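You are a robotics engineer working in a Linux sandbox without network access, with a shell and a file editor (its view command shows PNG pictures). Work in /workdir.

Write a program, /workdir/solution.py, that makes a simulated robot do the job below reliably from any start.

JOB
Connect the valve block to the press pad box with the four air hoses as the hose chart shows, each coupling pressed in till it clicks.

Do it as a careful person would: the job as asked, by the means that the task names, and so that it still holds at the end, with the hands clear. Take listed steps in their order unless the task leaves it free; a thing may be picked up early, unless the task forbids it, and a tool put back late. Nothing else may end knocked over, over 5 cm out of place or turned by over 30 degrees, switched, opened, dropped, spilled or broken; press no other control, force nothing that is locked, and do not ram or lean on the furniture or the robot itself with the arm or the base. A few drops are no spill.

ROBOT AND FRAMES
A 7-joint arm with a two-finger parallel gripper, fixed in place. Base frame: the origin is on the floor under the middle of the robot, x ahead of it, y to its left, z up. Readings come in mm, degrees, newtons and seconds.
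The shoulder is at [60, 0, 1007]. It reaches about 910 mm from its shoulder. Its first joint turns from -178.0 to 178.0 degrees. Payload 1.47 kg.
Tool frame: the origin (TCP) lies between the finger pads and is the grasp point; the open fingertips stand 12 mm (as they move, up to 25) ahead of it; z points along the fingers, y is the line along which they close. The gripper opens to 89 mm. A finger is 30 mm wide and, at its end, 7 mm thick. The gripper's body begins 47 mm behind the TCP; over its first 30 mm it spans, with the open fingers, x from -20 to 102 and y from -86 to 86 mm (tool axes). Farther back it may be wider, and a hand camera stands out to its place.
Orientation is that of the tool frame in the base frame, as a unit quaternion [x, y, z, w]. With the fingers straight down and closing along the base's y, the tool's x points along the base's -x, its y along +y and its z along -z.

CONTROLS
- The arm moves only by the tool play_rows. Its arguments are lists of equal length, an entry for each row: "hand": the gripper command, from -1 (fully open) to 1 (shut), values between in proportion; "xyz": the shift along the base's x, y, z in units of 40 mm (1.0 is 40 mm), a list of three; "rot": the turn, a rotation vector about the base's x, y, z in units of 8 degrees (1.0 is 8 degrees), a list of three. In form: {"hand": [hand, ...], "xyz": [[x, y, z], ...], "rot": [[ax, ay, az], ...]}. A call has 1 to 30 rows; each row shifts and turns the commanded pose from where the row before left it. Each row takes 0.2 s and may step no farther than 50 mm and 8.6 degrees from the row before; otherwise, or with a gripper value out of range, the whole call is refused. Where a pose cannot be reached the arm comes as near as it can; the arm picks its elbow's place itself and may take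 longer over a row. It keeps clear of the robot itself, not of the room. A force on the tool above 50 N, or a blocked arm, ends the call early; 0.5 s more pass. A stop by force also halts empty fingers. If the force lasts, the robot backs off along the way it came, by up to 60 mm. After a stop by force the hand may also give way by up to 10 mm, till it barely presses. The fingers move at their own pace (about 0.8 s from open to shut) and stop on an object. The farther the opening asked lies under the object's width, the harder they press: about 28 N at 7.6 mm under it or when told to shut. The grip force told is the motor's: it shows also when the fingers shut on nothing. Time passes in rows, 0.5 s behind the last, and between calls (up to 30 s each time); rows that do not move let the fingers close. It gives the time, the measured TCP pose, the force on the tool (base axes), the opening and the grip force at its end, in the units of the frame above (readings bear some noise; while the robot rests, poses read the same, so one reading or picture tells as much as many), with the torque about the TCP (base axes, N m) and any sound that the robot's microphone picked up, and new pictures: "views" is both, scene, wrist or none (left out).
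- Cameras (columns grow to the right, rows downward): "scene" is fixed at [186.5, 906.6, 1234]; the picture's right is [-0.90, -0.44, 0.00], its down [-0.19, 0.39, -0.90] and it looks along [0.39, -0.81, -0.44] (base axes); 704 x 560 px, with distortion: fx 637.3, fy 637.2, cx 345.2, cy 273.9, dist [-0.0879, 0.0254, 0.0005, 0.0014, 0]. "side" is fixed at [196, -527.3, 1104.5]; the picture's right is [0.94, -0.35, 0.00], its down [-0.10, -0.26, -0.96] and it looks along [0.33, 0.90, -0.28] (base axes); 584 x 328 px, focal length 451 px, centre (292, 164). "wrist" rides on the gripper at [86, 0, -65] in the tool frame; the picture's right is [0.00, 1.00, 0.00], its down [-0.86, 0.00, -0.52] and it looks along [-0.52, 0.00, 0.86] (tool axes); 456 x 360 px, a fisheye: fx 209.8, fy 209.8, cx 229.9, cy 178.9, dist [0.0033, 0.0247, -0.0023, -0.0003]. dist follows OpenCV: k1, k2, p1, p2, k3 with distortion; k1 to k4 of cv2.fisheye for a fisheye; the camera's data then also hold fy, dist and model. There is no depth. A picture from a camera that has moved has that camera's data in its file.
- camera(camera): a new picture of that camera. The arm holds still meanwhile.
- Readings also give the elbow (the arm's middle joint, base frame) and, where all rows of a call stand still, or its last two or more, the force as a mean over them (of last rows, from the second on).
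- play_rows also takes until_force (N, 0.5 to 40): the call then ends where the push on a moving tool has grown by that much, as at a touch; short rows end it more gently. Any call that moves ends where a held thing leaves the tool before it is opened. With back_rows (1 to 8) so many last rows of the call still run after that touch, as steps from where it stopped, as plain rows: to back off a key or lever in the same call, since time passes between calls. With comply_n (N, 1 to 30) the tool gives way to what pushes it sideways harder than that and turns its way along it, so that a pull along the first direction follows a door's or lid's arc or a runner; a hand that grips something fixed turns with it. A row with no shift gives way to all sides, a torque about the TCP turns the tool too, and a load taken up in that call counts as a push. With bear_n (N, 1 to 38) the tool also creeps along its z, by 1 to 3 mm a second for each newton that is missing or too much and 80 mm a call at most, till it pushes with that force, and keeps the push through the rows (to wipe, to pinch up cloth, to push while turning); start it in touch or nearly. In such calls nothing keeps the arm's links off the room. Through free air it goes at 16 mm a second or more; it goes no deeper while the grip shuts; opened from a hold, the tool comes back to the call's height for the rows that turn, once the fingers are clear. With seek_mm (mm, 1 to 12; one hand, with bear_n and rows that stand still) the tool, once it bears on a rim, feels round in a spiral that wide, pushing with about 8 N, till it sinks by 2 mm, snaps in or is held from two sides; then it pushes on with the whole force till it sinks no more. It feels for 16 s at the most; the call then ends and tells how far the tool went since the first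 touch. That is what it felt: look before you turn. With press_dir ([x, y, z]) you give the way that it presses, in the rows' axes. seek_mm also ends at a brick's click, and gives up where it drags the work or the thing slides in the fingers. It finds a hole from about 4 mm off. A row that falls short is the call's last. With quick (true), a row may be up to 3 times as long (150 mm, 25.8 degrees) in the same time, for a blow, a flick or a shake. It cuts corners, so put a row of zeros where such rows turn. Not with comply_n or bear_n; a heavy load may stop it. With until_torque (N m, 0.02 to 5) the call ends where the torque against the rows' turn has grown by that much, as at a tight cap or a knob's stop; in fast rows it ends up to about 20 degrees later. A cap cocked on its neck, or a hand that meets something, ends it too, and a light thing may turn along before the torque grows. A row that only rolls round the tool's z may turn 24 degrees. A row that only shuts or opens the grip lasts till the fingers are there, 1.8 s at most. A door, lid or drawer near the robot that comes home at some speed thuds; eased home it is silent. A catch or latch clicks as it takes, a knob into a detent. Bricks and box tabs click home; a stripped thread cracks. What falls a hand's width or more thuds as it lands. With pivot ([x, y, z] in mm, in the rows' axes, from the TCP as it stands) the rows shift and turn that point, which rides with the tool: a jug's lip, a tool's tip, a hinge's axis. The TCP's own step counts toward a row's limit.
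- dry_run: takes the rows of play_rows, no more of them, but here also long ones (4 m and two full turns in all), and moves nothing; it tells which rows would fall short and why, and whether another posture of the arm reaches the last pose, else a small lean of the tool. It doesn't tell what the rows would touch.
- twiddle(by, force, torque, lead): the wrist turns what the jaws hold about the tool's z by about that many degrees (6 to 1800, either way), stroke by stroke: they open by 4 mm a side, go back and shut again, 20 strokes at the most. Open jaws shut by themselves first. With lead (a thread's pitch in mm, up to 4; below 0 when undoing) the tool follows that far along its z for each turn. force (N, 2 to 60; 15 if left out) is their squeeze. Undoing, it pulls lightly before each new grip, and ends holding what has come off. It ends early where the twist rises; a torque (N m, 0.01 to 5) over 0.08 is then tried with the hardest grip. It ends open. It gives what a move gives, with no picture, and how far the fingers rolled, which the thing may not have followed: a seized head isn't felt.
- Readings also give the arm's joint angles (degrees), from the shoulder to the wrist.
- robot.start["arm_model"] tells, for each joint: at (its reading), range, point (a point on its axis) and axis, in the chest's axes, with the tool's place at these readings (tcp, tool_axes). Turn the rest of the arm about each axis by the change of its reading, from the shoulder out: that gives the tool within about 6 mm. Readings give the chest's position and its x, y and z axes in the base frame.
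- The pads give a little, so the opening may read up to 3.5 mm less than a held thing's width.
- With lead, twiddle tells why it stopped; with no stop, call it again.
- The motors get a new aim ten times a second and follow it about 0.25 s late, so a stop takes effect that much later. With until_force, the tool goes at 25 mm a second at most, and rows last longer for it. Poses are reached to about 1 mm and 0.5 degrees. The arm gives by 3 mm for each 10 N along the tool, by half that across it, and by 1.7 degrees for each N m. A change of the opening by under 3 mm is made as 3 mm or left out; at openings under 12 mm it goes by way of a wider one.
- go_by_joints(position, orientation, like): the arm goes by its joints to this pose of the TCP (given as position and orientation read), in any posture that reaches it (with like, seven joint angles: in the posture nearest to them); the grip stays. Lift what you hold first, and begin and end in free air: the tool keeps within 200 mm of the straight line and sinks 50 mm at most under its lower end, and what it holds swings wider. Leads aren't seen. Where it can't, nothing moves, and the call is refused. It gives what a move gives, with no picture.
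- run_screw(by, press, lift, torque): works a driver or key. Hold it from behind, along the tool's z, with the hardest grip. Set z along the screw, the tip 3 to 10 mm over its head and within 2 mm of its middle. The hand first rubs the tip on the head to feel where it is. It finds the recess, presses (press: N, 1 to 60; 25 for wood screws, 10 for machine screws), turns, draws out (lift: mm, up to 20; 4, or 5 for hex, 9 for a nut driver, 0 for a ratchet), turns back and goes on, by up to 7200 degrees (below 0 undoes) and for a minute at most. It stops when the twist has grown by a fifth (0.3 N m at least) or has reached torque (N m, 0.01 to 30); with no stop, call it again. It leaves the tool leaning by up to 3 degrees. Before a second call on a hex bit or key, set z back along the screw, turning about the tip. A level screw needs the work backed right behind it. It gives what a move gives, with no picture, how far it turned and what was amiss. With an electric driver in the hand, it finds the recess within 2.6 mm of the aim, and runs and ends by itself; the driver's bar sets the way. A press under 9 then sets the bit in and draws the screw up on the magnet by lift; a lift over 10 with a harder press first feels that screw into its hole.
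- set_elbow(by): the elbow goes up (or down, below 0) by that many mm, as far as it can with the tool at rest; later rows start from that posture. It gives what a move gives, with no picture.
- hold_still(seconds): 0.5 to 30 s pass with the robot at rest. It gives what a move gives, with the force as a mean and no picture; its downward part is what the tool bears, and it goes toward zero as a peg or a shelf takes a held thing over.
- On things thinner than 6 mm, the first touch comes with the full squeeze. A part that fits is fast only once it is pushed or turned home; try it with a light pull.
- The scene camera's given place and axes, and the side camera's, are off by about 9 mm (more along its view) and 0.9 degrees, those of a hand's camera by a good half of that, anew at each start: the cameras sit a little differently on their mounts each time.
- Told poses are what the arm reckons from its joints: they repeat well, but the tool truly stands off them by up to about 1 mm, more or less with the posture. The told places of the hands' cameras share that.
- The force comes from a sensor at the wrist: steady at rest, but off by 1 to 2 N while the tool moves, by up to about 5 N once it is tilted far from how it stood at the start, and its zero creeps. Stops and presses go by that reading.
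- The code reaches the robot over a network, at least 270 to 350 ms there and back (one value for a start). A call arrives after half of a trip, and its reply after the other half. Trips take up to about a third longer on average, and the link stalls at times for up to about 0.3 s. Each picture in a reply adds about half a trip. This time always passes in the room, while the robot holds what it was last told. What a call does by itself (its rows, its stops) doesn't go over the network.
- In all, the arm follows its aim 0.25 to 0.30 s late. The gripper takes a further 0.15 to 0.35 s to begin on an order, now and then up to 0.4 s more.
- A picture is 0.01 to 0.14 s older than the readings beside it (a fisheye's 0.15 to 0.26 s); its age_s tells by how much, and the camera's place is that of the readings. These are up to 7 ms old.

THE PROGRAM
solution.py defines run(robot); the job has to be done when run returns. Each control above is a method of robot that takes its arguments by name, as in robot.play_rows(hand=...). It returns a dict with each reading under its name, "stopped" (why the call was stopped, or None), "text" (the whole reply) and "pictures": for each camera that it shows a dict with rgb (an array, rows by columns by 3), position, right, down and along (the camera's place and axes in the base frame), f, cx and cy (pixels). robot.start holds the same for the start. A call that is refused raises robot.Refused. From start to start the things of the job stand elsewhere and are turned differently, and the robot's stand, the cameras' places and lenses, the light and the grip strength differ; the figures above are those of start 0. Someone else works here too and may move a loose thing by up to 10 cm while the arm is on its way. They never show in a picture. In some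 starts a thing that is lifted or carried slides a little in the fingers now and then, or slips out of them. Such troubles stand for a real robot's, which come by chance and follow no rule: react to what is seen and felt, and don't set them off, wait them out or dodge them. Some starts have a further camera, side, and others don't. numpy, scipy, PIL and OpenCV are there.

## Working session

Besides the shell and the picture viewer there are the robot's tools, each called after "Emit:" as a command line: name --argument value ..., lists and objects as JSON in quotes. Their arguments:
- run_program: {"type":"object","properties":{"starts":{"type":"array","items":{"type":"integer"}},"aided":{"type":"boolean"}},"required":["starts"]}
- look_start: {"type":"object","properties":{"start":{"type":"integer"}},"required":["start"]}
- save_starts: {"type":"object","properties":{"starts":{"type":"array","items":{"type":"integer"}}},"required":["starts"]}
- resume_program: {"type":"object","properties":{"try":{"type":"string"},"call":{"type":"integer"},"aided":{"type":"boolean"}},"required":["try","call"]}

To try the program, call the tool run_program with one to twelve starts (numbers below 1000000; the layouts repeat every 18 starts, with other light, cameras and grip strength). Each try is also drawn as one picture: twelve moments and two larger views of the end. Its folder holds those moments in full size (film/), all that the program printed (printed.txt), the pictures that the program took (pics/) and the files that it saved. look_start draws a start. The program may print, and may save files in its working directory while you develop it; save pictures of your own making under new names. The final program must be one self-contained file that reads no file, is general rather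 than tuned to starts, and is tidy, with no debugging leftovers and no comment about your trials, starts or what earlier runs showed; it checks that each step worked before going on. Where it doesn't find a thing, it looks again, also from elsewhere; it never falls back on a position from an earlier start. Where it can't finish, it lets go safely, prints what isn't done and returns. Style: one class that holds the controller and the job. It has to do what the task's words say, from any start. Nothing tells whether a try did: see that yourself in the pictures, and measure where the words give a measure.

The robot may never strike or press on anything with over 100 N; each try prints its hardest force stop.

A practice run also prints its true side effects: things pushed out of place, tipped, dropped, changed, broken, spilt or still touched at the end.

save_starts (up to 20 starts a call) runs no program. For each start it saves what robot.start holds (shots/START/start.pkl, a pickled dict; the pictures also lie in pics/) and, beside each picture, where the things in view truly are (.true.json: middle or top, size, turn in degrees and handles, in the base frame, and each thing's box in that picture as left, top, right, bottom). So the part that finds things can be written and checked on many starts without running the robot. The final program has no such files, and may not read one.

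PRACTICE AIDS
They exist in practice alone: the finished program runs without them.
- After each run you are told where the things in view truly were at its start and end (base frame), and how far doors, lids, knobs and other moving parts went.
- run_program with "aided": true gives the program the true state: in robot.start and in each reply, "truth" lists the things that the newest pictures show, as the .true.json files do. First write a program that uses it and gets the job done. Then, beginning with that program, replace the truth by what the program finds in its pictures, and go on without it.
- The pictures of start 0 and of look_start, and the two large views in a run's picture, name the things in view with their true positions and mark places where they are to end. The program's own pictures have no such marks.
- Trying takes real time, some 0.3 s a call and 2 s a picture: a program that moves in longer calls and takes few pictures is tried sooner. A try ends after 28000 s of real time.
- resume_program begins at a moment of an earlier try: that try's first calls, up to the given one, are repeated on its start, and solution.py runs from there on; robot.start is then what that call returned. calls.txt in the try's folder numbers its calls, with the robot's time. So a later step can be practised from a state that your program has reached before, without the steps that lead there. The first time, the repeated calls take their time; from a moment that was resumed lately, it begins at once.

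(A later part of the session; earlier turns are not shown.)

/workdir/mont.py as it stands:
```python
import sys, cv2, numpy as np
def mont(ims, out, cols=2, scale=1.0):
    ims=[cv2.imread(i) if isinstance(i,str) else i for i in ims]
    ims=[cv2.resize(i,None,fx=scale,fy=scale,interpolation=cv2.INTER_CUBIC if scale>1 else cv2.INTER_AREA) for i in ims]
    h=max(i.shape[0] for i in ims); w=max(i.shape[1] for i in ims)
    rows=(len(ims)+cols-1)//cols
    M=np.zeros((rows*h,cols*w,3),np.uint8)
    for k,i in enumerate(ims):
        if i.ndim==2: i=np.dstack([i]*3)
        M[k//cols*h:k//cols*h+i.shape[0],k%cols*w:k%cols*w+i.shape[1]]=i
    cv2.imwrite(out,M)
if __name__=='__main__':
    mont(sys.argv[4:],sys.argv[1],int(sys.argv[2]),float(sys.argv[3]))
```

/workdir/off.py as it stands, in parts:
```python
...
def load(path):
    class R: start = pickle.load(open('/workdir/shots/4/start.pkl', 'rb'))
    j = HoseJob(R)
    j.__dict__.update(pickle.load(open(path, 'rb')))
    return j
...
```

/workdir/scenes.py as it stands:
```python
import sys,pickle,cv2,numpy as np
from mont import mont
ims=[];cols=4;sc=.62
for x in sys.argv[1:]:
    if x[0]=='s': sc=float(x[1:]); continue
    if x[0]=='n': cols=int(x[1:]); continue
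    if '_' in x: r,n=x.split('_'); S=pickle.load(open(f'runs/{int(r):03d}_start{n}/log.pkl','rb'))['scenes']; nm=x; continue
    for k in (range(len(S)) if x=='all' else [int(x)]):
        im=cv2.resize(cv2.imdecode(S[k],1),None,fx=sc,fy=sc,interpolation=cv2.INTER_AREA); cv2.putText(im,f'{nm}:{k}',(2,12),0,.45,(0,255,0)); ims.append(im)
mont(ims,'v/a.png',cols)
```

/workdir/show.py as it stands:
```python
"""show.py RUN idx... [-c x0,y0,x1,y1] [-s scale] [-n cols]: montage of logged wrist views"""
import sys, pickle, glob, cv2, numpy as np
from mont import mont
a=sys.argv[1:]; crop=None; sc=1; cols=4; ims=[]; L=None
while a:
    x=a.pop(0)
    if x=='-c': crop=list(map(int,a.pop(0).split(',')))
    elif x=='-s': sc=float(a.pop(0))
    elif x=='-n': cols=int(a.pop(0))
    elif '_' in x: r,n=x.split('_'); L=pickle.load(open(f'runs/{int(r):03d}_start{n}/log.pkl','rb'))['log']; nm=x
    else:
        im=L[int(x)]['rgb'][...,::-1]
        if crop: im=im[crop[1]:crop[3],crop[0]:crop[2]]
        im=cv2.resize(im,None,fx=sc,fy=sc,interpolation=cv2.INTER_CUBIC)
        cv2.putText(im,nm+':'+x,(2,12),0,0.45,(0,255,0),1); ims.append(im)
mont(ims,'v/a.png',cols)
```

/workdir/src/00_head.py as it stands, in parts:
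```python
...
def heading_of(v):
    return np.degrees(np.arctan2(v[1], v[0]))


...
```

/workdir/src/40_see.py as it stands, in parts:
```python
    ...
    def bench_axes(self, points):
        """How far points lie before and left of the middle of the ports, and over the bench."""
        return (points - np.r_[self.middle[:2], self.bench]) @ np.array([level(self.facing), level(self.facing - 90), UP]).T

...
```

View /workdir/v/a.png

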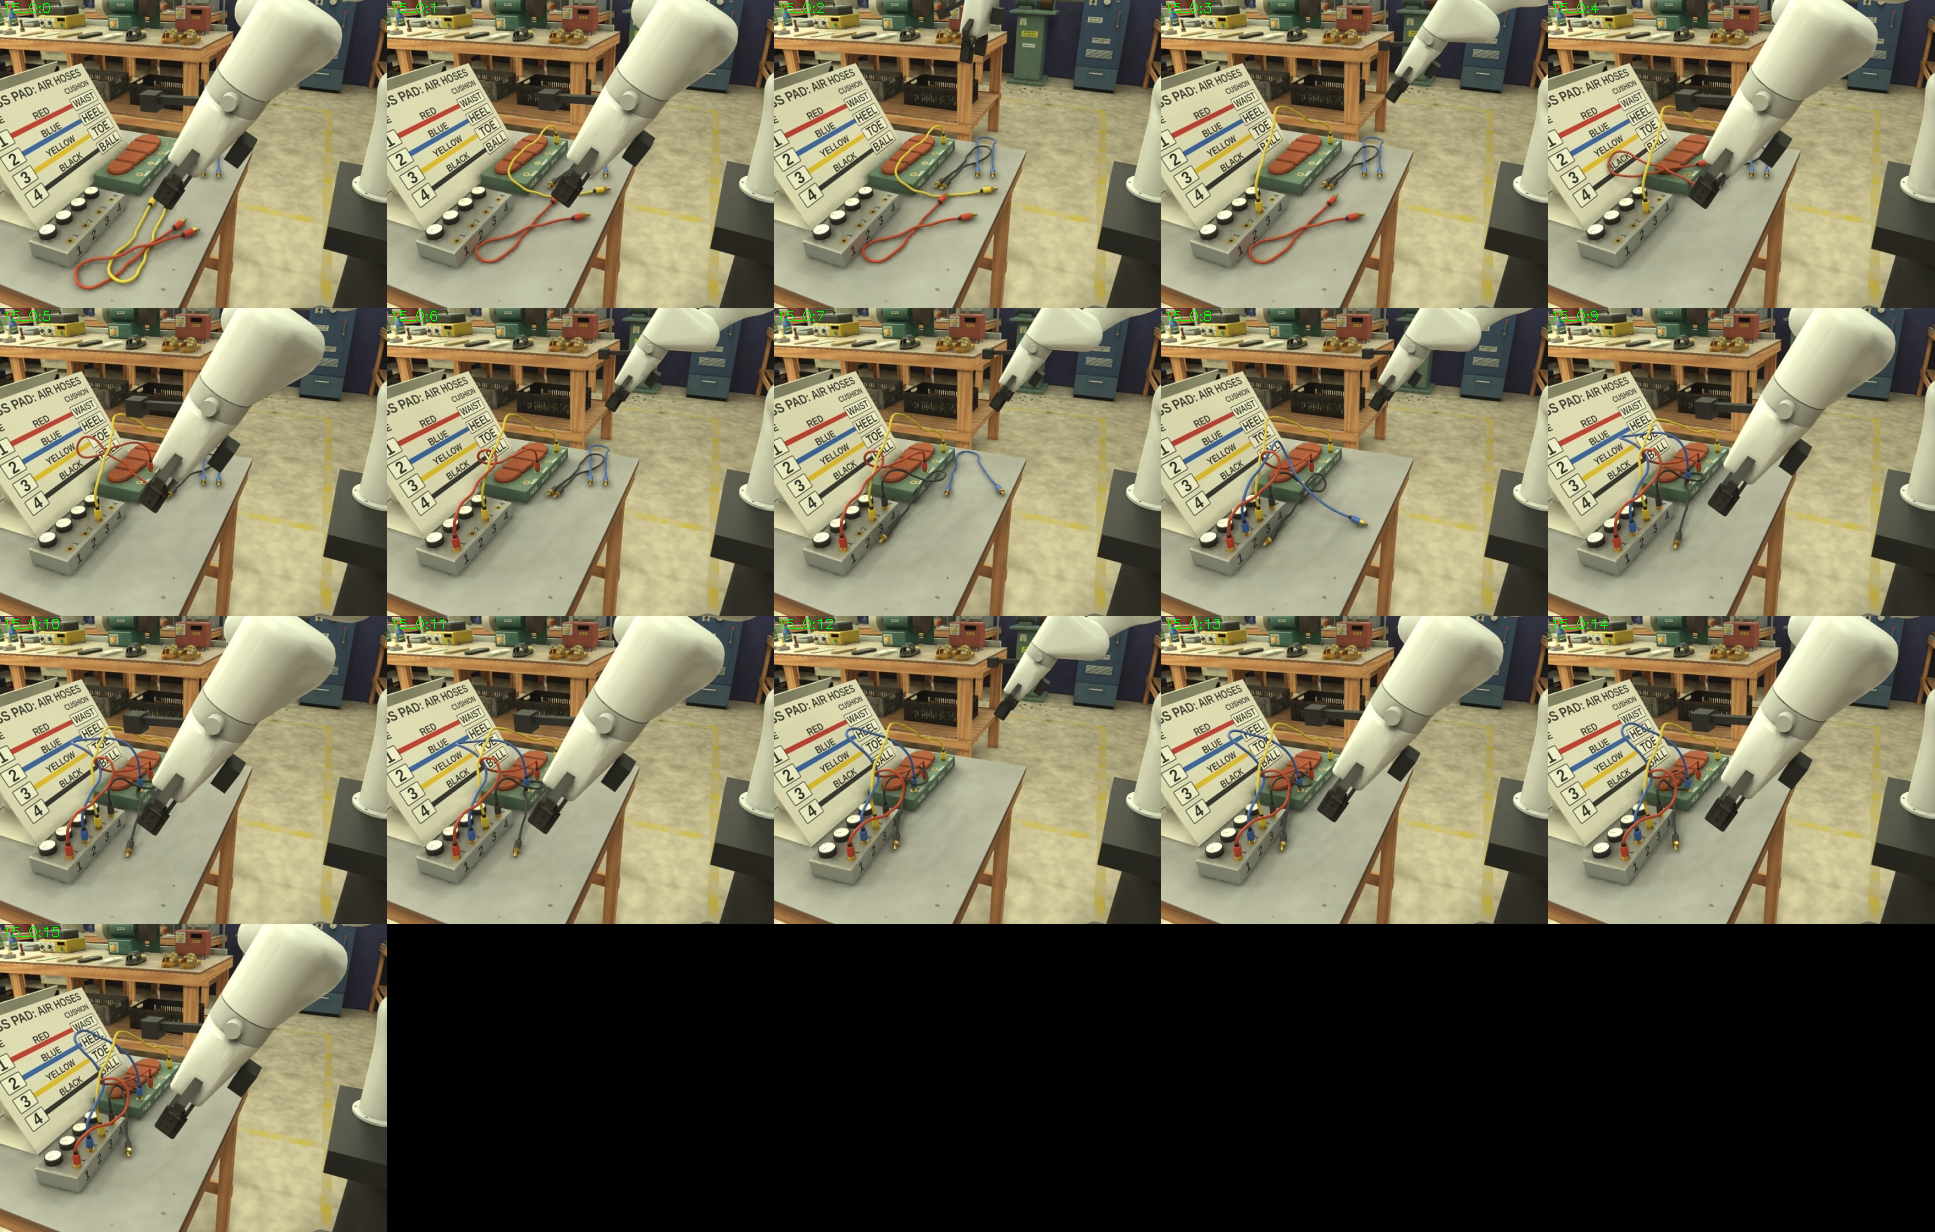

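```bash
cd /workdir && for s in 5 7; do echo "== $s"; grep -A3 "\] pick" runs/015_start$s/notes.txt | grep -B2 -A1 wiggled | sed 's/  */ /g' | grep -v "^--"; done
```

```text
== 5
[542|43] pick blue 0.62 [161.5 -42. 8. ] [-0.3 0.9 0. ] 158 0 6.7 0.6 52.0 20 -2.3
[552|43] down [ 0.6 0.5 12.4]
[555|43] wiggled [ 0.9 1. 11.6] [ 0.1 -0.3 5.4]
[559|43] gap 0.0 [0. 0.2 1.1]
[1258|95] pick blue 0.55 [119.6 6.8 5.2] [-0.9 0.3 -0.4] 158 -8 11 0.3 32.2 28 -6.3
[1267|95] down [-0.3 0.3 15.9]
[1270|95] wiggled [-1.4 0.7 14. ] [ 1.4 -0.4 4. ]
[1274|95] gap 0.0 [-0.5 0. 0.5]
[1333|102] pick black 0.71 [127.3 -11.6 7.3] [-0.9 0.1 -0.4] 158 15 11 0.2 21.1 28 6.3
[1342|102] down [-0. 0. 14.4]
[1345|102] wiggled [-0.2 0.9 13.2] [0.3 0.8 4.2]
[1349|102] gap 0.0 [-0.8 0.1 1.5]
[1407|109] pick blue 0.6 [115.3 6.3 6.7] [-0.9 0.3 -0.4] 158 -8 11 0.2 27.9 28 -6.3
[1416|109] down [ 0.1 -0.1 12. ]
[1419|109] wiggled [-0.8 0.4 10.5] [ 0. -0.1 4.5]
[1423|109] gap 0.0 [-0.5 0.1 1.3]
== 7
[277|23] pick yellow 0.9 [150.8 -0.4 7. ] [-0.9 0.3 -0.2] 158 -8 11 0.1 23.0 20 -0.7
[286|23] down [-0.1 0.5 14. ]
[289|23] wiggled [-1.2 0.5 13.8] [ 0.3 -0.3 5.2]
[293|23] gap 0.0 [ 0.6 -0.7 1. ]
[351|30] pick yellow 0.91 [150.8 -0.2 7. ] [-0.9 0.3 -0.2] 158 0 11 0.2 18.8 20 2.7
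[361|30] down [-0.1 0.6 11.1]
[363|30] wiggled [-0.1 0.7 10.1] [-1.2 -0.5 5.2]
[368|30] gap 0.0 [ 1. -0.3 3.5]
[495|41] pick red 0.71 [121.5 -51.2 7.6] [-0.1 -1. 0. ] 158 0 6.7 0.6 23.5 20 0.7
[505|41] down [-0.3 0.1 19.2]
[507|41] wiggled [-0. -0.6 16.5] [ 0.4 -0.6 4.6]
[511|41] gap 0.0 [ 0.1 -0.8 0.3]
[564|48] pick yellow 0.92 [144.5 -16.3 6.5] [-0.9 0.2 -0.2] 158 -8 8.5 0.2 15.1 20 -1.3
[574|48] down [ 0. 0.2 12.5]
[577|48] wiggled [-0.1 0.6 12.1] [-0.5 -0.2 4.7]
[582|48] gap 0.0 [ 0.8 -0.7 1.4]
```

```bash
cd /workdir && python show.py -c 140,70,320,210 -s 2.5 -n 4 15_5 42 94 101 108 15_7 22 29 40 47
```

```text
(no output)
```

View /workdir/v/a.png

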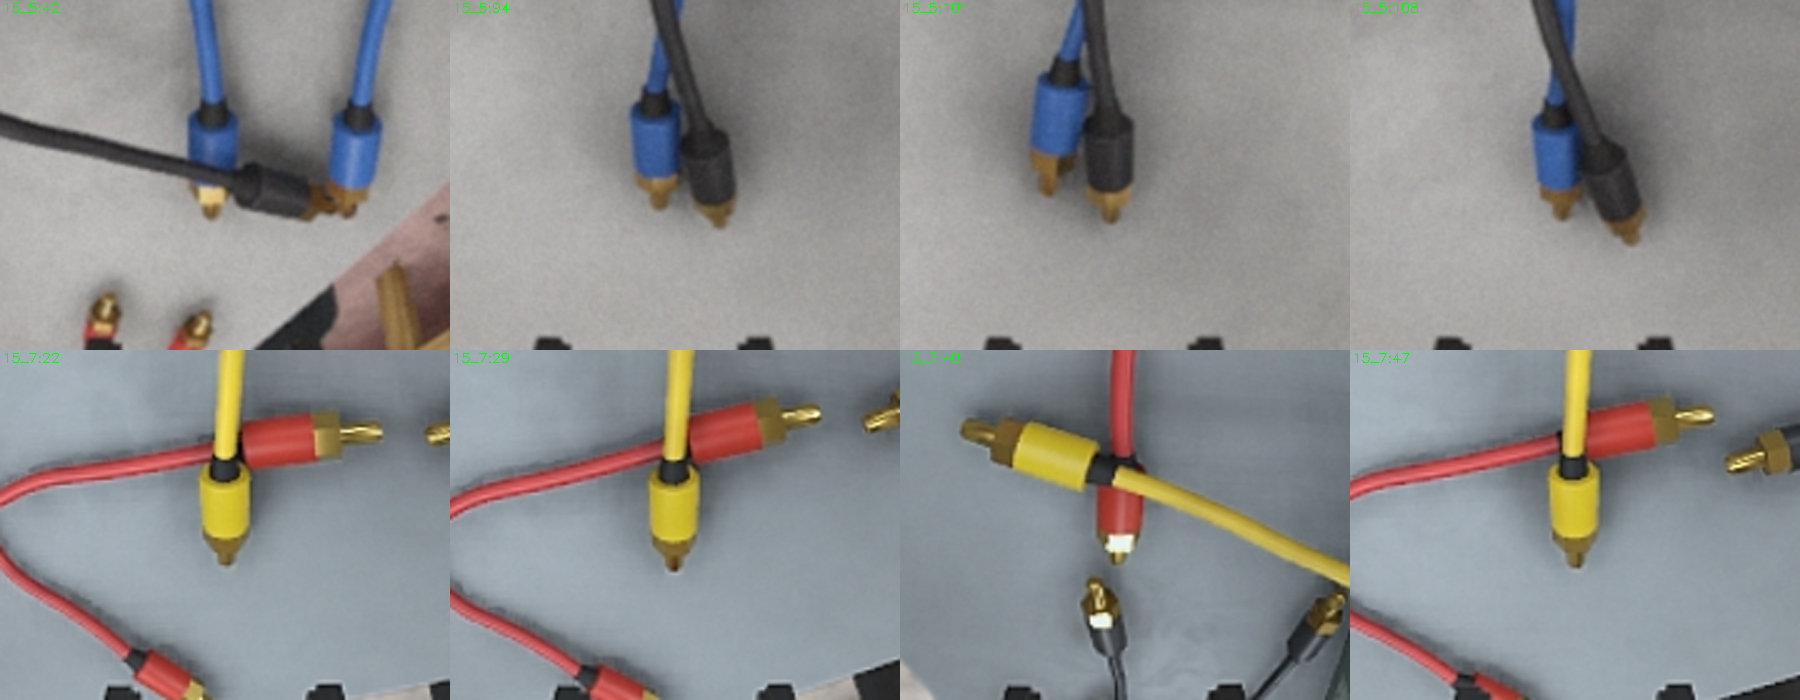

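```bash
cd /workdir && cat > t14.py <<'EOF'
from off import *
np.set_printoptions(precision=3)
r,n=sys.argv[1].split('_'); j=load(f'runs/{int(r):03d}_start{n}/log.pkl')
a,b=map(float,sys.argv[2:4])
for t,sh,tu,n,o,A,B in j.trace:
    if a<=t<=b: print('%.0f'%t,np.round(sh,1),n,list(o.values()),'|',B[0].round(1),B[2].round(1),B[3],B[4],B[5] or '')
for i,v in enumerate(j.log):
    if a<=v['t']<=b and v['hold'] is not None:
        p=v['place']+v['axes']@(v['hold'][0]-12.5*v['hold'][1])
        c=min((t for t in v['truth'] if 'coupl' in t['name']),key=lambda c:np.linalg.norm(np.array(c['centre'])-p))
        print(i,v['t'],p.round(1),{k:x for k,x in c.items() if k!='box'})
EOF
python t14.py 15_0 438 518
```

```text
438 [ 26.1  30.  -31.7] 4 [4.0] | [559.7 185.9 832.3] [ 0.3 -0.1 -0.1] [-0.01, 0.07, 0.02] 15.1 
443 [ 24.3 -21.2 -18.4] 3 [4.0] | [584.3 163.9 813.6] [ 0.3  0.  -0.1] [-0.02, 0.05, 0.01] 15.1 
445 [34.   6.7 -0.7] 3 [4.0] | [617.8 170.3 813.2] [ 0.3 -0.1 -0.1] [-0.01, 0.05, 0.03] 15.1 
449 [  0.8   0.1 -13.2] 7 [3] | [618.5 170.4 808.2] [ 0.9 -0.2  0.3] [-0.02, 0.05, 0.01] 15.1 
450 [-0.7 -0.3 -2.9] 2 [] | [618.4 170.4 808.2] [0.7 0.1 5.1] [0.03, -0.04, 0.04] 15.1 
453 [ 0. -0.  0.] 8 [] | [618.6 170.4 808.1] [ 1.7 -0.5  4.8] [-0.01, -0.1, 0.0] 15.1 
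454 [ 0.1 -0.3 -0.5] 2 [] | [618.6 170.3 808.1] [1.1 0.1 5. ] [0.02, -0.07, 0.03] 15.1 
470 [0. 0. 0.] 8 [8, 6, [0, 0, -1]] | [612.7 180.9 806.7] [-5.5 -5.5  8.9] [-0.19, 0.14, -0.03] 15.1 
471 [-0.2 -2.   1.4] 2 [] | [613.1 181.1 806.7] [-3.3 -3.2  6.7] [-0.11, 0.1, -0.01] 15.1 
473 [ 0.9 -0.9  4.3] 2 [] | [614.4 183.1 808.6] [ 0.3 -0.3 -0.4] [0.0, 0.02, 0.04] 15.1 
474 [ 0.  0. 12.] 1 [4.0] | [614.7 183.1 820.1] [ 0.4  0.  -0.6] [0.01, 0.01, 0.01] 15.1 
476 [-30.6 -18.6  -7. ] 3 [4.0] | [583.7 163.6 813.4] [ 0.4  0.1 -0.4] [-0.01, 0.03, 0.0] 15.1 
479 [34.9  7.  -1.3] 3 [4.0] | [618.6 171.1 812. ] [ 0.3 -0.3 -0.4] [-0.01, 0.04, 0.05] 15.1 
482 [ -0.   -0.3 -13. ] 7 [3] | [618.7 171.2 806.3] [0.2 0.  0.5] [-0.01, 0.03, 0.03] 15.1 
484 [-0.9 -0.1 -2.8] 2 [] | [618.5 171.  806.2] [0.1 0.3 4.7] [0.02, -0.01, 0.04] 15.1 
486 [ 0. -0.  0.] 8 [] | [618.7 171.1 806.2] [-1.4 -0.2  5. ] [0.0, 0.01, 0.03] 15.1 
488 [-0.5  0.  -0.6] 2 [] | [618.6 171.1 806.1] [ 1.1 -0.4  4.2] [-0.02, -0.05, 0.03] 15.1 
505 [0. 0. 0.] 8 [8, 6, [0, 0, -1]] | [608.2 176.9 805.3] [-1.9 -8.5  9.1] [-0.28, -0.02, -0.02] 15.1 
506 [ 0.6 -3.4  1.9] 2 [] | [608.4 178.4 805.3] [-1.3 -4.   6.1] [-0.13, 0.04, 0.01] 15.1 
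507 [-0.8 -1.8 -2.6] 2 [] | [608.3 178.7 805.2] [ 1.3 -1.8  8. ] [-0.04, -0.09, 0.03] 15.1 
509 [-0.8 -1.2 -3.7] 2 [] | [608.  178.5 805.1] [-0.3 -0.8 14.1] [-0.01, -0.15, 0.02] 15.1 
511 [0. 0. 0.] 8 [] | [608.2 178.5 805.1] [ 0.2 -0.5 14. ] [0.0, -0.15, 0.01] 15.1 
512 [-0.8 -0.4 -2.4] 2 [] | [608.3 178.4 805.1] [ 1.3 -0.3 16.5] [0.02, -0.22, 0.05] 15.1 
514 [-0.8 -0.4 -2.7] 2 [] | [608.2 178.5 805.1] [-0.1 -0.1 21.4] [0.02, -0.19, 0.05] 15.1 
516 [0. 0. 0.] 8 [] | [608.2 178.4 805. ] [ 1.1  0.1 20.9] [0.04, -0.24, 0.08] 15.1 
517 [-0.6 -0.1 -1.7] 2 [] | [608.1 178.3 805. ] [-0.1  0.2 24.2] [0.02, -0.24, 0.05] 15.1 
37 439.4 [581.9 189.6 816.9] {'name': 'red coupling', 'centre': [581.0, 190.0, 817.0], 'size': [15.0, 15.0, 48.0], 'yaw': 12.0, 'tilt': 3, 'foot_top_z': [792.0, 841.0]}
38 446.5 [639.8 174.5 797.9] {'name': 'red coupling', 'centre': [638.0, 174.0, 798.0], 'size': [15.0, 15.0, 48.0], 'yaw': 11.0, 'tilt': 6, 'foot_top_z': [773.0, 823.0]}
39 480.0 [641.3 174.8 797.5] {'name': 'red coupling', 'centre': [637.0, 175.0, 799.0], 'size': [15.0, 15.0, 48.0], 'yaw': 18.0, 'tilt': 15, 'foot_top_z': [773.0, 824.0]}
```

```bash
cd /workdir && cat > t15.py <<'EOF'
import re,sys
for nm in sys.argv[1:]:
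    r,n=nm.split('_'); line=''
    print('==',nm)
    for l in open(f'runs/{int(r):03d}_start{n}/notes.txt'):
        w=l.split()[1]; x=[float(v) for v in re.findall(r'-?\d+\.\d*',l)]
        if w=='hold': line+='h(%.1f,%.0f) '%tuple(x[:2])
        if w in('in','seek','bear','bore'): line+={'in':'I','seek':'S','bear':'','bore':'B'}[w]+'%.1f@%.0f%s '%(x[2],x[5],'*' if 'True' in l else '')
        if w=='RESULT':
            if line: print(l.split()[3],line)
            line=''
EOF
python t15.py 15_0 15_2 15_3 15_5 15_7 13_4 13_8 13_12
```

```text
== 15_0
TOE h(-0.8,-4) I8.0@6 8.0@6 5.5@6 4.3@13 4.2@17 3.1@20 B-1.3@18* 
3 h(-0.2,-1) I9.0@7 9.0@7 8.4@8 5.2@11 4.7@17 3.4@20 B3.3@24 5.0@3 4.8@7 3.5@14 3.0@21 -1.3@23* B-1.3@23* 
WAIST h(0.4,-2) I11.1@5 S9.5@7 I10.0@5 S9.0@6 9.0@6 9.0@8 9.0@14 9.0@17 9.0@21 B9.1@25 -0.8@0 -6.8@0 B-6.8@0 
WAIST h(0.7,0) I8.2@5 8.2@5 5.9@6 4.3@13 4.2@17 -0.4@15* B-0.4@15* 
1 h(-1.7,1) I7.1@6 7.1@6 6.2@7 3.1@10 3.0@18 1.9@21 B1.8@24 5.6@1 5.3@7 3.6@14 2.9@21 -1.3@22* B-1.3@22* 
4 h(1.3,-5) I11.1@5 S3.3@7 3.3@7 3.2@10 2.8@14 2.5@17 -2.0@16* B-2.0@16* 
2 h(-0.5,1) I7.6@5 7.6@5 4.9@7 3.8@12 3.3@17 -1.8@15* B-1.8@15* 
HEEL h(1.0,3) I8.5@6 8.5@6 7.5@9 4.6@10 4.4@16 4.2@20 B4.1@25 4.5@2 4.2@7 3.7@14 3.4@22 2.6@26 2.5@32 3.1@38 3.1@41 B2.8@43 
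HEEL 5.6@2 4.9@8 4.0@14 3.5@21 2.9@27 2.9@32 2.9@40 2.8@41 B2.8@42 
HEEL h(1.0,9) I9.4@6 9.4@6 8.3@8 5.9@9 5.1@16 4.4@20 B4.1@24 5.4@2 4.8@7 3.9@14 3.3@21 3.0@28 3.0@33 2.7@38 2.7@41 B2.0@43 
HEEL 4.9@2 4.3@7 3.7@15 3.3@21 2.3@27 2.2@32 2.2@39 2.2@40 B2.3@43 h(0.1,6) I8.1@5 8.1@5 5.3@7 4.0@14 3.6@18 3.0@19 B2.7@24 
== 15_2
4 h(0.4,4) I8.8@6 8.8@6 6.3@6 5.1@11 4.2@18 3.5@20 B-0.6@20* 
TOE h(0.7,-4) I9.1@6 9.1@6 6.4@6 4.6@12 3.8@18 0.5@16* B0.5@16* 
WAIST h(-1.1,-3) I7.1@6 7.1@6 6.6@8 3.5@9 2.5@19 1.5@20 B-2.1@18* 
3 h(1.0,2) I9.3@6 9.3@6 8.8@10 5.2@10 4.9@17 4.2@19 B3.9@25 4.0@2 3.9@7 3.4@15 3.3@21 2.4@27 -1.3@27* B-1.3@27* 
BALL h(0.1,3) I8.3@6 8.3@6 7.6@9 4.5@9 4.2@18 4.1@21 B4.1@24 4.7@1 4.5@7 2.4@13 1.8@22 -2.1@24* B-2.1@24* 
1 h(-0.2,2) I12.1@6 S7.0@6 7.0@6 6.8@8 6.4@14 6.4@17 6.4@20 B6.4@24 0.6@1 -4.1@2 B-4.1@2 
== 15_3
TOE h(0.4,-1) I8.2@5 8.2@5 7.6@9 4.3@9 3.5@18 3.0@20 B2.4@24 4.1@4 4.0@6 3.3@15 3.1@23 2.3@27 -1.9@28* B-1.9@28* 
1 h(1.3,1) I11.5@6 S5.6@6 5.6@6 5.6@10 5.5@13 5.5@19 4.9@20 B4.9@23 -0.0@0 -0.2@8 -1.7@15 -3.5@20 B-3.5@20 
3 2.6@0 2.2@7 0.7@16 0.6@22 -5.7@23 B-5.7@23 
4 h(0.7,-1) I8.6@4 8.6@4 7.7@10 4.9@9 3.8@18 3.5@21 B3.0@24 3.2@1 2.9@7 2.3@15 2.1@22 -1.7@24* B-1.7@24* 
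BALL h(-0.8,11) I11.6@4 S0.6@0 0.6@0 B0.6@0 0.2@0 -5.8@0 B-5.8@0 
BALL h(0.7,6) I8.7@5 8.7@5 7.9@9 4.9@6 3.9@16 3.3@19 B3.3@22 3.7@0 3.3@8 2.9@16 2.7@22 2.3@27 2.3@33 -2.4@33* B-2.4@33* 
WAIST h(-2.9,-2) I9.5@5 9.5@5 9.4@10 9.4@15 9.4@18 9.4@22 B9.4@24 -0.0@0 -5.9@0 B-5.9@0 
WAIST h(-0.8,1) I8.3@4 8.3@4 6.6@8 3.8@9 3.2@16 2.4@19 B2.2@23 4.4@1 3.9@7 3.5@15 3.4@23 3.1@28 3.2@2 -20.1@0 B-20.1@0 
== 15_5
TOE h(0.1,-2) I8.6@6 8.6@6 6.1@5 4.7@11 4.0@17 3.2@19 B-0.9@19* 
3 h(0.7,-2) I7.8@6 7.8@6 7.2@9 4.2@8 3.4@18 2.7@20 B2.5@24 11.8@1 11.5@7 3.9@6 3.2@21 -1.7@22* B-1.7@22* 
4 h(0.4,2) I8.5@4 8.5@4 5.7@7 4.2@11 3.7@18 2.8@18 B-1.2@19* 
2 h(-0.2,1) I8.9@5 8.9@5 7.9@9 4.9@10 4.4@17 3.3@20 B3.2@23 10.6@3 10.4@7 9.9@15 9.8@21 9.6@27 9.5@32 -1.6@23* B-1.6@23* 
WAIST h(-0.2,-1) I7.9@5 7.9@5 7.4@8 4.5@9 3.5@18 2.6@19 B2.5@23 3.4@1 3.2@8 2.9@13 2.5@21 -1.7@22* B-1.7@22* 
1 h(0.1,0) I8.5@5 8.5@5 7.9@8 5.0@10 4.1@16 3.4@20 B3.1@23 5.6@0 5.1@7 3.4@12 2.4@21 -1.7@22* B-1.7@22* 
BALL h(0.7,5) I9.7@5 9.7@5 8.6@9 5.8@10 5.0@18 4.4@21 B4.3@23 5.2@1 4.9@6 3.4@15 2.9@22 -1.3@20* B-1.3@20* 
HEEL h(0.1,0) I8.9@5 8.9@5 8.2@8 5.0@9 4.6@16 3.9@18 B3.6@23 10.9@0 10.7@6 10.3@14 10.2@22 1.0@14 -1.7@25* B-1.7@25* 
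== 15_7
TOE h(1.0,-1) I10.1@6 S5.3@6 5.3@6 5.3@11 4.9@13 4.8@18 4.3@20 B3.9@25 5.1@1 4.8@8 4.3@15 4.4@22 0.1@21* B0.1@21* 
4 h(0.4,1) I8.7@5 8.7@5 7.8@9 5.1@12 4.5@16 3.4@20 B3.4@23 -0.1@0 -6.2@0 B-6.2@0 
3 h(-1.1,-6) I12.4@7 S5.9@5 5.9@5 5.9@10 5.1@13 4.9@17 4.4@21 B4.4@23 3.9@1 3.7@8 3.3@14 3.2@21 -0.5@24* B-0.5@24* 
== 13_4
4 h(0.1,2) I7.6@5 7.6@5 5.0@7 3.6@12 3.0@18 -1.4@17* B-1.4@17* 
BALL h(1.9,8) I9.7@6 S3.9@5 3.9@5 3.9@10 3.5@15 3.5@18 2.8@21 2.4@26 -1.8@22* B-1.8@22* 
TOE h(-0.2,0) I7.5@6 7.5@6 5.2@7 3.9@12 1.6@15 -1.0@19* B-1.0@19* 
3 h(4.0,-2) I15.4@6 S13.2@6 
3 h(0.7,1) I8.6@6 8.6@6 5.7@7 4.6@12 4.0@18 3.4@22 -0.6@20* B-0.6@20* 
2 h(-0.2,0) I7.6@5 7.6@5 4.7@8 3.5@12 3.1@18 -1.1@17* B-1.1@17* 
WAIST h(0.7,-1) I9.6@5 S5.0@7 5.0@7 4.9@10 4.9@14 4.7@18 3.5@22 -0.3@20* B-0.3@20* 
HEEL h(-0.8,0) I7.9@6 7.9@6 7.3@8 4.2@10 3.4@18 -1.5@15* B-1.5@15* 
== 13_8
4 h(0.4,3) I8.0@6 8.0@6 7.1@9 3.8@11 3.1@18 2.0@21 -2.3@20* B-2.3@20* 
BALL h(1.9,3) I9.6@7 9.6@7 8.8@9 5.5@8 5.0@17 3.9@22 3.9@24 -1.6@22* B-1.6@22* 
TOE h(0.1,-3) I8.2@5 8.2@5 7.2@9 4.2@9 3.0@19 2.7@21 2.3@26 -0.7@25 B-0.7@25 2.3@1 2.0@7 1.5@16 1.4@21 -2.7@21* B-2.7@21* 
3 h(2.2,4) I8.7@6 8.7@6 7.8@9 5.0@11 4.9@19 4.3@20 4.2@26 2.5@28 2.4@31 B1.3@33 2.6@2 2.3@7 1.9@15 1.7@22 -2.6@22* B-2.6@22* 
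2 h(-0.2,0) I8.0@5 8.0@5 4.7@7 3.6@13 3.1@17 -1.8@16* B-1.8@16* 
HEEL h(0.4,-1) I8.1@5 8.1@5 4.9@5 3.4@10 2.7@17 -0.5@16* B-0.5@16* 
WAIST h(-0.2,2) I7.7@5 7.7@5 7.2@9 3.7@10 3.1@17 2.2@19 0.7@23 B0.7@23 2.3@1 2.0@6 1.6@15 1.6@22 -2.5@22* B-2.5@22* 
1 h(-0.5,-2) I8.4@4 8.4@4 7.4@10 4.2@12 3.8@16 2.2@21 -4.5@20* B-4.5@20* 
== 13_12
4 h(0.1,4) I8.4@5 8.4@5 5.8@7 4.2@12 3.6@17 -0.7@17* B-0.7@17* 
BALL h(1.6,5) I8.8@6 8.8@6 7.7@9 4.6@10 4.3@16 3.6@21 3.1@26 2.8@29 2.8@32 B-1.5@28* 
TOE h(0.7,-1) I8.1@5 8.1@5 5.6@6 3.9@12 3.5@18 -0.5@16* B-0.5@16* 
3 h(0.4,-3) I13.1@6 S6.6@7 6.6@7 6.5@9 5.9@13 5.2@18 4.2@21 0.6@22* B0.6@22* 
WAIST h(-0.2,-1) I8.3@5 8.3@5 7.8@8 4.2@7 3.5@17 2.7@21 2.6@24 1.8@27 -2.1@26* B-2.1@26* 
1 h(0.4,1) I10.5@6 S3.7@5 3.7@5 3.6@10 3.5@13 3.3@17 2.6@20 2.3@25 -2.2@24* B-2.2@24* 
2 h(-0.8,0) I8.6@6 8.6@6 5.3@6 4.5@13 3.9@18 -1.4@17* B-1.4@17* 
```

```bash
cd /workdir && cat > t16.py <<'EOF'
from off import *
np.set_printoptions(precision=1)
r,n=sys.argv[1].split('_'); j=load(f'runs/{int(r):03d}_start{n}/log.pkl'); lab=sys.argv[2]
for i in map(int,sys.argv[3:]):
    v=j.log[i]; p=v['ports'][lab]
    c=min((t for t in v['truth'] if 'coupl' in t['name']),key=lambda c:np.linalg.norm(np.array(c['centre'])-p))
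    print(i,round(v['t']),np.array(c['centre'])-p,c['yaw'],c.get('tilt'),c.get('foot_top_z'),p)
EOF
python t16.py 15_0 HEEL 91 92 93 95 98 100 129 130 131 133 136 144 145 146; python t14.py 15_0 1212 1262 | head -34; grep -n "bore" runs/015_start0/notes.txt | tail -2
```

```text
91 1201 [  4.9 -65.1  11.9] -32.0 1 [756.0, 805.0] [635.1 240.1 769.1]
92 1208 [-0.8  0.3 27.9] 57.0 3 [772.0, 822.0] [634.8 240.7 769.1]
93 1272 [-2.8  0.3 17.9] 55.0 6 [762.0, 812.0] [634.8 240.7 769.1]
95 1294 [-2.8  0.3 17.9] 55.0 6 [762.0, 812.0] [634.8 240.7 769.1]
98 1363 [ 0.6 -1.9 17.9] 50.0 5 [762.0, 812.0] [632.4 240.9 769.1]
100 1381 [ 0.6 -1.9 17.9] 50.0 5 [762.0, 812.0] [632.4 240.9 769.1]
129 1737 [  5.9 -66.3  11.9] -34.0 1 [756.0, 805.0] [634.1 241.3 769.1]
130 1745 [ 0.1  1.6 26.9] 23.0 0 [772.0, 821.0] [633.9 241.4 769.1]
131 1811 [-0.9  0.6 16.9] 23.0 5 [761.0, 811.0] [633.9 241.4 769.1]
133 1829 [-0.9  0.6 16.9] 23.0 5 [761.0, 811.0] [633.9 241.4 769.1]
136 1899 [-1.7 -1.1 16.9] 24.0 5 [761.0, 811.0] [633.7 242.1 769.1]
144 1991 [  6.1 -67.1  11.9] -35.0 0 [757.0, 805.0] [633.9 242.1 769.1]
145 1999 [-0.1  0.5 27.9] 50.0 1 [772.0, 821.0] [635.1 240.5 769.1]
146 2034 [-1.1  0.5 11.9] 50.0 0 [756.0, 805.0] [635.1 240.5 769.1]
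1212 [-0.8 -0.1 -3.3] 2 [] | [618.6 236.9 804.9] [-1.2 -1.2  4.8] [0.04, 0.03, 0.12] 14.8 
1214 [ 0. -0.  0.] 8 [] | [617.9 236.6 803.1] [-0.2 -1.2  3.2] [0.03, 0.03, 0.14] 14.8 
1216 [-0.6 -0.1 -2. ] 2 [] | [617.9 236.7 802.8] [-0.4 -1.2  5.9] [0.05, -0.01, 0.14] 14.8 
1217 [-0.3  0.1 -2.9] 2 [] | [617.5 236.8 801.7] [-1.4 -2.2  9.3] [0.03, -0.03, 0.12] 14.8 
1218 [-0.3 -0.4 -3.4] 2 [] | [617.6 236.9 799.1] [-0.1 -0.9  9.8] [0.08, -0.08, 0.16] 14.8 
1221 [0. 0. 0.] 8 [] | [617.6 236.9 798.9] [-0.1 -0.8 10. ] [0.07, -0.04, 0.15] 14.8 
1222 [-0.7 -0.1 -5.6] 2 [] | [617.5 236.9 798.6] [-0.8 -0.7 16.4] [0.12, -0.16, 0.1] 14.8 
1223 [-0.3  0.1 -3.3] 2 [] | [617.4 236.8 798.4] [-2.  -2.2 20.7] [0.1, -0.22, 0.1] 14.8 
1226 [0. 0. 0.] 8 [] | [617.4 236.7 798.3] [-1.5 -2.2 20.4] [0.14, -0.28, 0.12] 14.8 
1227 [-0.2 -0.3 -2.7] 2 [] | [617.5 236.7 798.2] [-4.  -1.6 25. ] [0.18, -0.31, 0.09] 14.8 
1228 [ 3.4  1.5 16.9] 2 [] | [617.8 236.8 798.6] [-0.7 -1.5  2.6] [0.07, 0.02, 0.1] 14.8 
1230 [0.2 0.1 1.7] 2 [] | [617.7 237.  798.8] [-0.8 -2.5 -0.4] [-0.02, 0.13, 0.11] 14.8 
1232 [0. 0. 0.] 2 [] | [618.7 237.8 800. ] [ 1.  -0.9  0.4] [0.04, 0.05, 0.13] 21.6 
1234 [-2.7 -1.2 33.5] 3 [4.0] | [616.5 235.8 833.4] [ 1.  -1.5 -1.3] [0.07, 0.08, 0.12] 22.1 
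1235 [0. 0. 0.] 2 [] | [616.2 236.2 833.2] [ 1.1 -1.3 -0.9] [0.06, 0.07, 0.11] 9.9 
1239 [ -0.1   0.2 -13.6] 7 [3] | [616.4 236.7 824. ] [ 1.2 -0.5  1. ] [0.02, 0.06, 0.14] 9.9 
1240 [-1.2 -0.2 -4.1] 2 [] | [616.2 236.5 823.6] [ 0.8 -0.4  6. ] [0.04, -0.03, 0.14] 9.9 
1242 [-1.8 -0.1 -6.2] 2 [] | [615.9 236.2 823.4] [ 1.9 -0.4 13.5] [0.09, -0.2, 0.16] 9.6 
1244 [0. 0. 0.] 8 [] | [615.8 236.4 823. ] [ 1.  -0.7 13. ] [0.08, -0.17, 0.13] 9.9 
1246 [-1.3 -0.  -5.5] 2 [] | [615.3 236.7 822.5] [ 0.7 -1.3 21.2] [0.1, -0.32, 0.13] 9.9 
1247 [-0.7 -0.4 -4. ] 2 [] | [615.5 236.4 822.1] [ 0.7 -0.5 26.2] [0.13, -0.41, 0.14] 9.9 
1249 [0. 0. 0.] 8 [] | [615.8 236.4 821.7] [ 1.3 -1.  25.5] [0.12, -0.42, 0.15] 9.9 
1251 [-1.2 -0.2 -4.5] 2 [] | [615.7 236.5 821.5] [ 3.4  0.  31.1] [0.18, -0.57, 0.17] 9.9 
1252 [-0.8  0.1 -3.9] 2 [] | [615.7 236.4 821.2] [ 2.2 -0.2 35.1] [0.2, -0.63, 0.16] 9.9 
1254 [0. 0. 0.] 8 [] | [615.3 236.1 822. ] [ 1.8 -1.1 37.5] [0.21, -0.64, 0.13] 9.9 
1256 [-0.2  0.1 -1.7] 2 [] | [615.2 236.1 821.9] [ 0.6 -1.3 40.3] [0.21, -0.68, 0.13] 9.9 
1257 [-0.2  0.1 -1.2] 2 [] | [615.2 236.1 821.9] [ 0.1 -1.4 41.7] [0.23, -0.71, 0.13] 9.9 
1260 [0. 0. 0.] 8 [] | [615.3 236.1 821.6] [ 0.2 -1.3 41.7] [0.23, -0.72, 0.13] 9.9 
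1262 [ 6.6  2.  29.4] 2 [] | [615.5 236.4 822.8] [ 2.8 -2.8  1.7] [0.01, 0.02, 0.12] 10.4 
339:[1888|136]   bore [ 0.9 -1.3  2.3] [ 2.9 -0.4 42.7] 11.2 False
366:[2020|146]   bore [-0.4 -0.   2.7] [-0.7 -0.6 24.1] 15.1 False
```

```bash
cd /workdir && cat > t17.py <<'EOF'
from off import *
np.set_printoptions(precision=1)
r,n=sys.argv[1].split('_'); j=load(f'runs/{int(r):03d}_start{n}/log.pkl')
a,b=map(float,sys.argv[2:4])
for t,sh,tu,n,o,A,B in j.trace:
    if a<=t<=b:
        F=B[2]; T=np.array(B[3]); ax=B[1]
        print('%.0f'%t,'G' if o else ' ',j.bench_axes(B[0]).round().astype(int),'hd %.0f ln %.0f'%((heading_of(ax[:,1])+90-j.facing)%360-180,np.degrees(np.arccos(-ax[2,2]))),'F',F,'r',(np.cross(F,T)/(F@F)*1000@ax).round().astype(int) if F@F>9 else '',B[4])
EOF
python t17.py 15_2 780 860; echo; python t17.py 15_7 1110 1195; python scenes.py s.9 n3 15_2 4 5 6 15_7 9 10 11
```

```text
780   [  50 -166   56] hd -1 ln 32 F [ 0.3 -0.4  0.5] r  15.6
782   [  50 -166   56] hd -1 ln 32 F [ 0.3 -0.6  0.3] r  15.6
783 G [  49 -166   71] hd -1 ln 32 F [0.  0.1 0.2] r  15.6
785 G [  66 -165   96] hd -1 ln 32 F [ 0.4 -0.6 -0.3] r  15.6
787 G [  65 -166  110] hd -1 ln 32 F [ 0.2 -0.6 -0.4] r  15.6
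788 G [  90 -165  110] hd -1 ln 32 F [ 1.1  0.  -0.1] r  15.6
801 G [-10  62 183] hd 10 ln 49 F [-0.3 -3.3 -0.9] r [ 24   7 -22] 15.6
802   [ -2  41 175] hd 10 ln 49 F [-0.3 -1.4 -0.2] r  15.6
803 G [ -2  41 178] hd 10 ln 49 F [-0.1 -0.3 -3.2] r [31 11 35] 15.6
808 G [ 86  40 179] hd 10 ln 49 F [ 2.3 -1.8 -2.4] r [ 31  22 -11] 15.6
811 G [ 63  44 195] hd 8 ln 51 F [ 1.9 -1.4 -5.1] r [29 17 12] 15.6
812   [ 39  43 190] hd 7 ln 52 F [ 0.2 -2.4 -0.2] r  15.6
814 G [ 40  43 196] hd 7 ln 52 F [ 0.9 -1.4 -3.5] r [42 21 22] 15.6
823 G [ 55  44 194] hd 7 ln 52 F [ 3.  -0.4 -6.4] r [37  8 18] 15.6
834 G [ 50  45 198] hd 6 ln 53 F [ 2.7  0.2 -8.6] r [27  2 19] 15.6
835   [ 31  41 187] hd 6 ln 54 F [ 0.1 -2.2  0. ] r  15.6
837 G [ 31  42 198] hd 6 ln 53 F [ 0.6 -0.1 -6.3] r [19  3 21] 15.6
838 G [ 29  43 200] hd 4 ln 53 F [ 1.1  0.1 -7.6] r [23  5 22] 15.6
840 G [ 28  43 196] hd 3 ln 53 F [ 0.5 -0.7 -5. ] r [16  9 16] 15.6
842   [ 28  44 196] hd 3 ln 53 F [ 0.2 -1.5 -1.2] r  24.4
843 G [ 36  44 200] hd 3 ln 53 F [ 0.8 -0.6 -3.7] r [27 -1 23] 24.7
844   [ 35  44 200] hd 3 ln 53 F [ 0.9 -0.8 -3.9] r [17 -3 15] 24.4
847   [ 34  39 197] hd 3 ln 53 F [ 0.9 -6.  -6.1] r [ 9 -7 15] 87.1

1113   [72 67 96] hd -118 ln 22 F [ 1.1 -0.3  0.5] r  20.1
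1116 G [65 81 56] hd -118 ln 22 F [-0.4 -2.2  1.2] r  20.1
1119 G [60 90 30] hd -118 ln 21 F [-0.5 -2.   1.9] r  20.1
1122   [59 90 30] hd -118 ln 21 F [-0.8 -1.9  0.7] r  14.8
1124   [59 90 30] hd -118 ln 21 F [-0.6 -1.8  1. ] r  14.8
1125 G [58 89 45] hd -118 ln 21 F [-1.1 -2.   0.3] r  14.8
1127 G [64 80 73] hd -118 ln 21 F [ 0.6 -0.9  0.1] r  14.8
1130 G [ 64  80 109] hd -118 ln 21 F [ 0.9 -0.9 -1.2] r  14.8
1132 G [ 90  81 109] hd -118 ln 21 F [ 2.9 -0.5 -1.9] r [ 13 -32 -44] 14.8
1139 G [ 84  40 113] hd -22 ln 34 F [ 3.5  1.  -1. ] r [  0 -13  -7] 14.8
1140   [77 55 96] hd -22 ln 34 F [ 0.  -2.1  0.6] r  14.8
1143 G [ 75  56 140] hd -23 ln 34 F [ 2.5 -0.3 -1.6] r  14.8
1145 G [ 82  56 140] hd -22 ln 34 F [ 2.2 -0.7 -1.2] r  14.8
1147 G [ 65  63 164] hd -14 ln 38 F [ 2.4 -0.3 -3.6] r [-8 15 -4] 14.8
1149   [ 70  60 140] hd -14 ln 38 F [-0.1 -1.4  0.1] r  14.8
1151 G [ 69  61 159] hd -14 ln 38 F [ 2.3 -0.4 -2.2] r [14 17 -8] 14.8
1152 G [ 73  61 158] hd -14 ln 38 F [ 2.9 -0.1 -2.9] r [ 1  9 -2] 14.8
1154 G [ 73  60 159] hd -13 ln 38 F [ 3.   0.7 -3.4] r [-13  -3   2] 14.8
1162   [ 71  61 137] hd -13 ln 38 F [-0.3 -1.5  0.5] r  14.8
1164 G [ 69  61 159] hd -13 ln 38 F [ 1.9 -0.5 -2.1] r  14.8
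1166 G [ 81  67 151] hd -13 ln 31 F [ 3.3 -0.7 -2.8] r [ 4 12 -5] 14.8
1172 G [82 68 43] hd -13 ln 31 F [ 0.4 -1.4  1.7] r  14.8
1174   [82 68 43] hd -13 ln 31 F [ 0.7 -2.3  1.4] r  23.2
1177 G [105  59  85] hd -13 ln 31 F [ 2.9 -1.2  1. ] r [  5 -16 -40] 23.6
1178   [104  59 146] hd -13 ln 31 F [ 7.8  0.3 -5.8] r [  4 -15  -2] 23.6
1181   [104  53 139] hd -14 ln 30 F [ 8.1 -4.5 -7. ] r [  8 -24   8] 86.6
```

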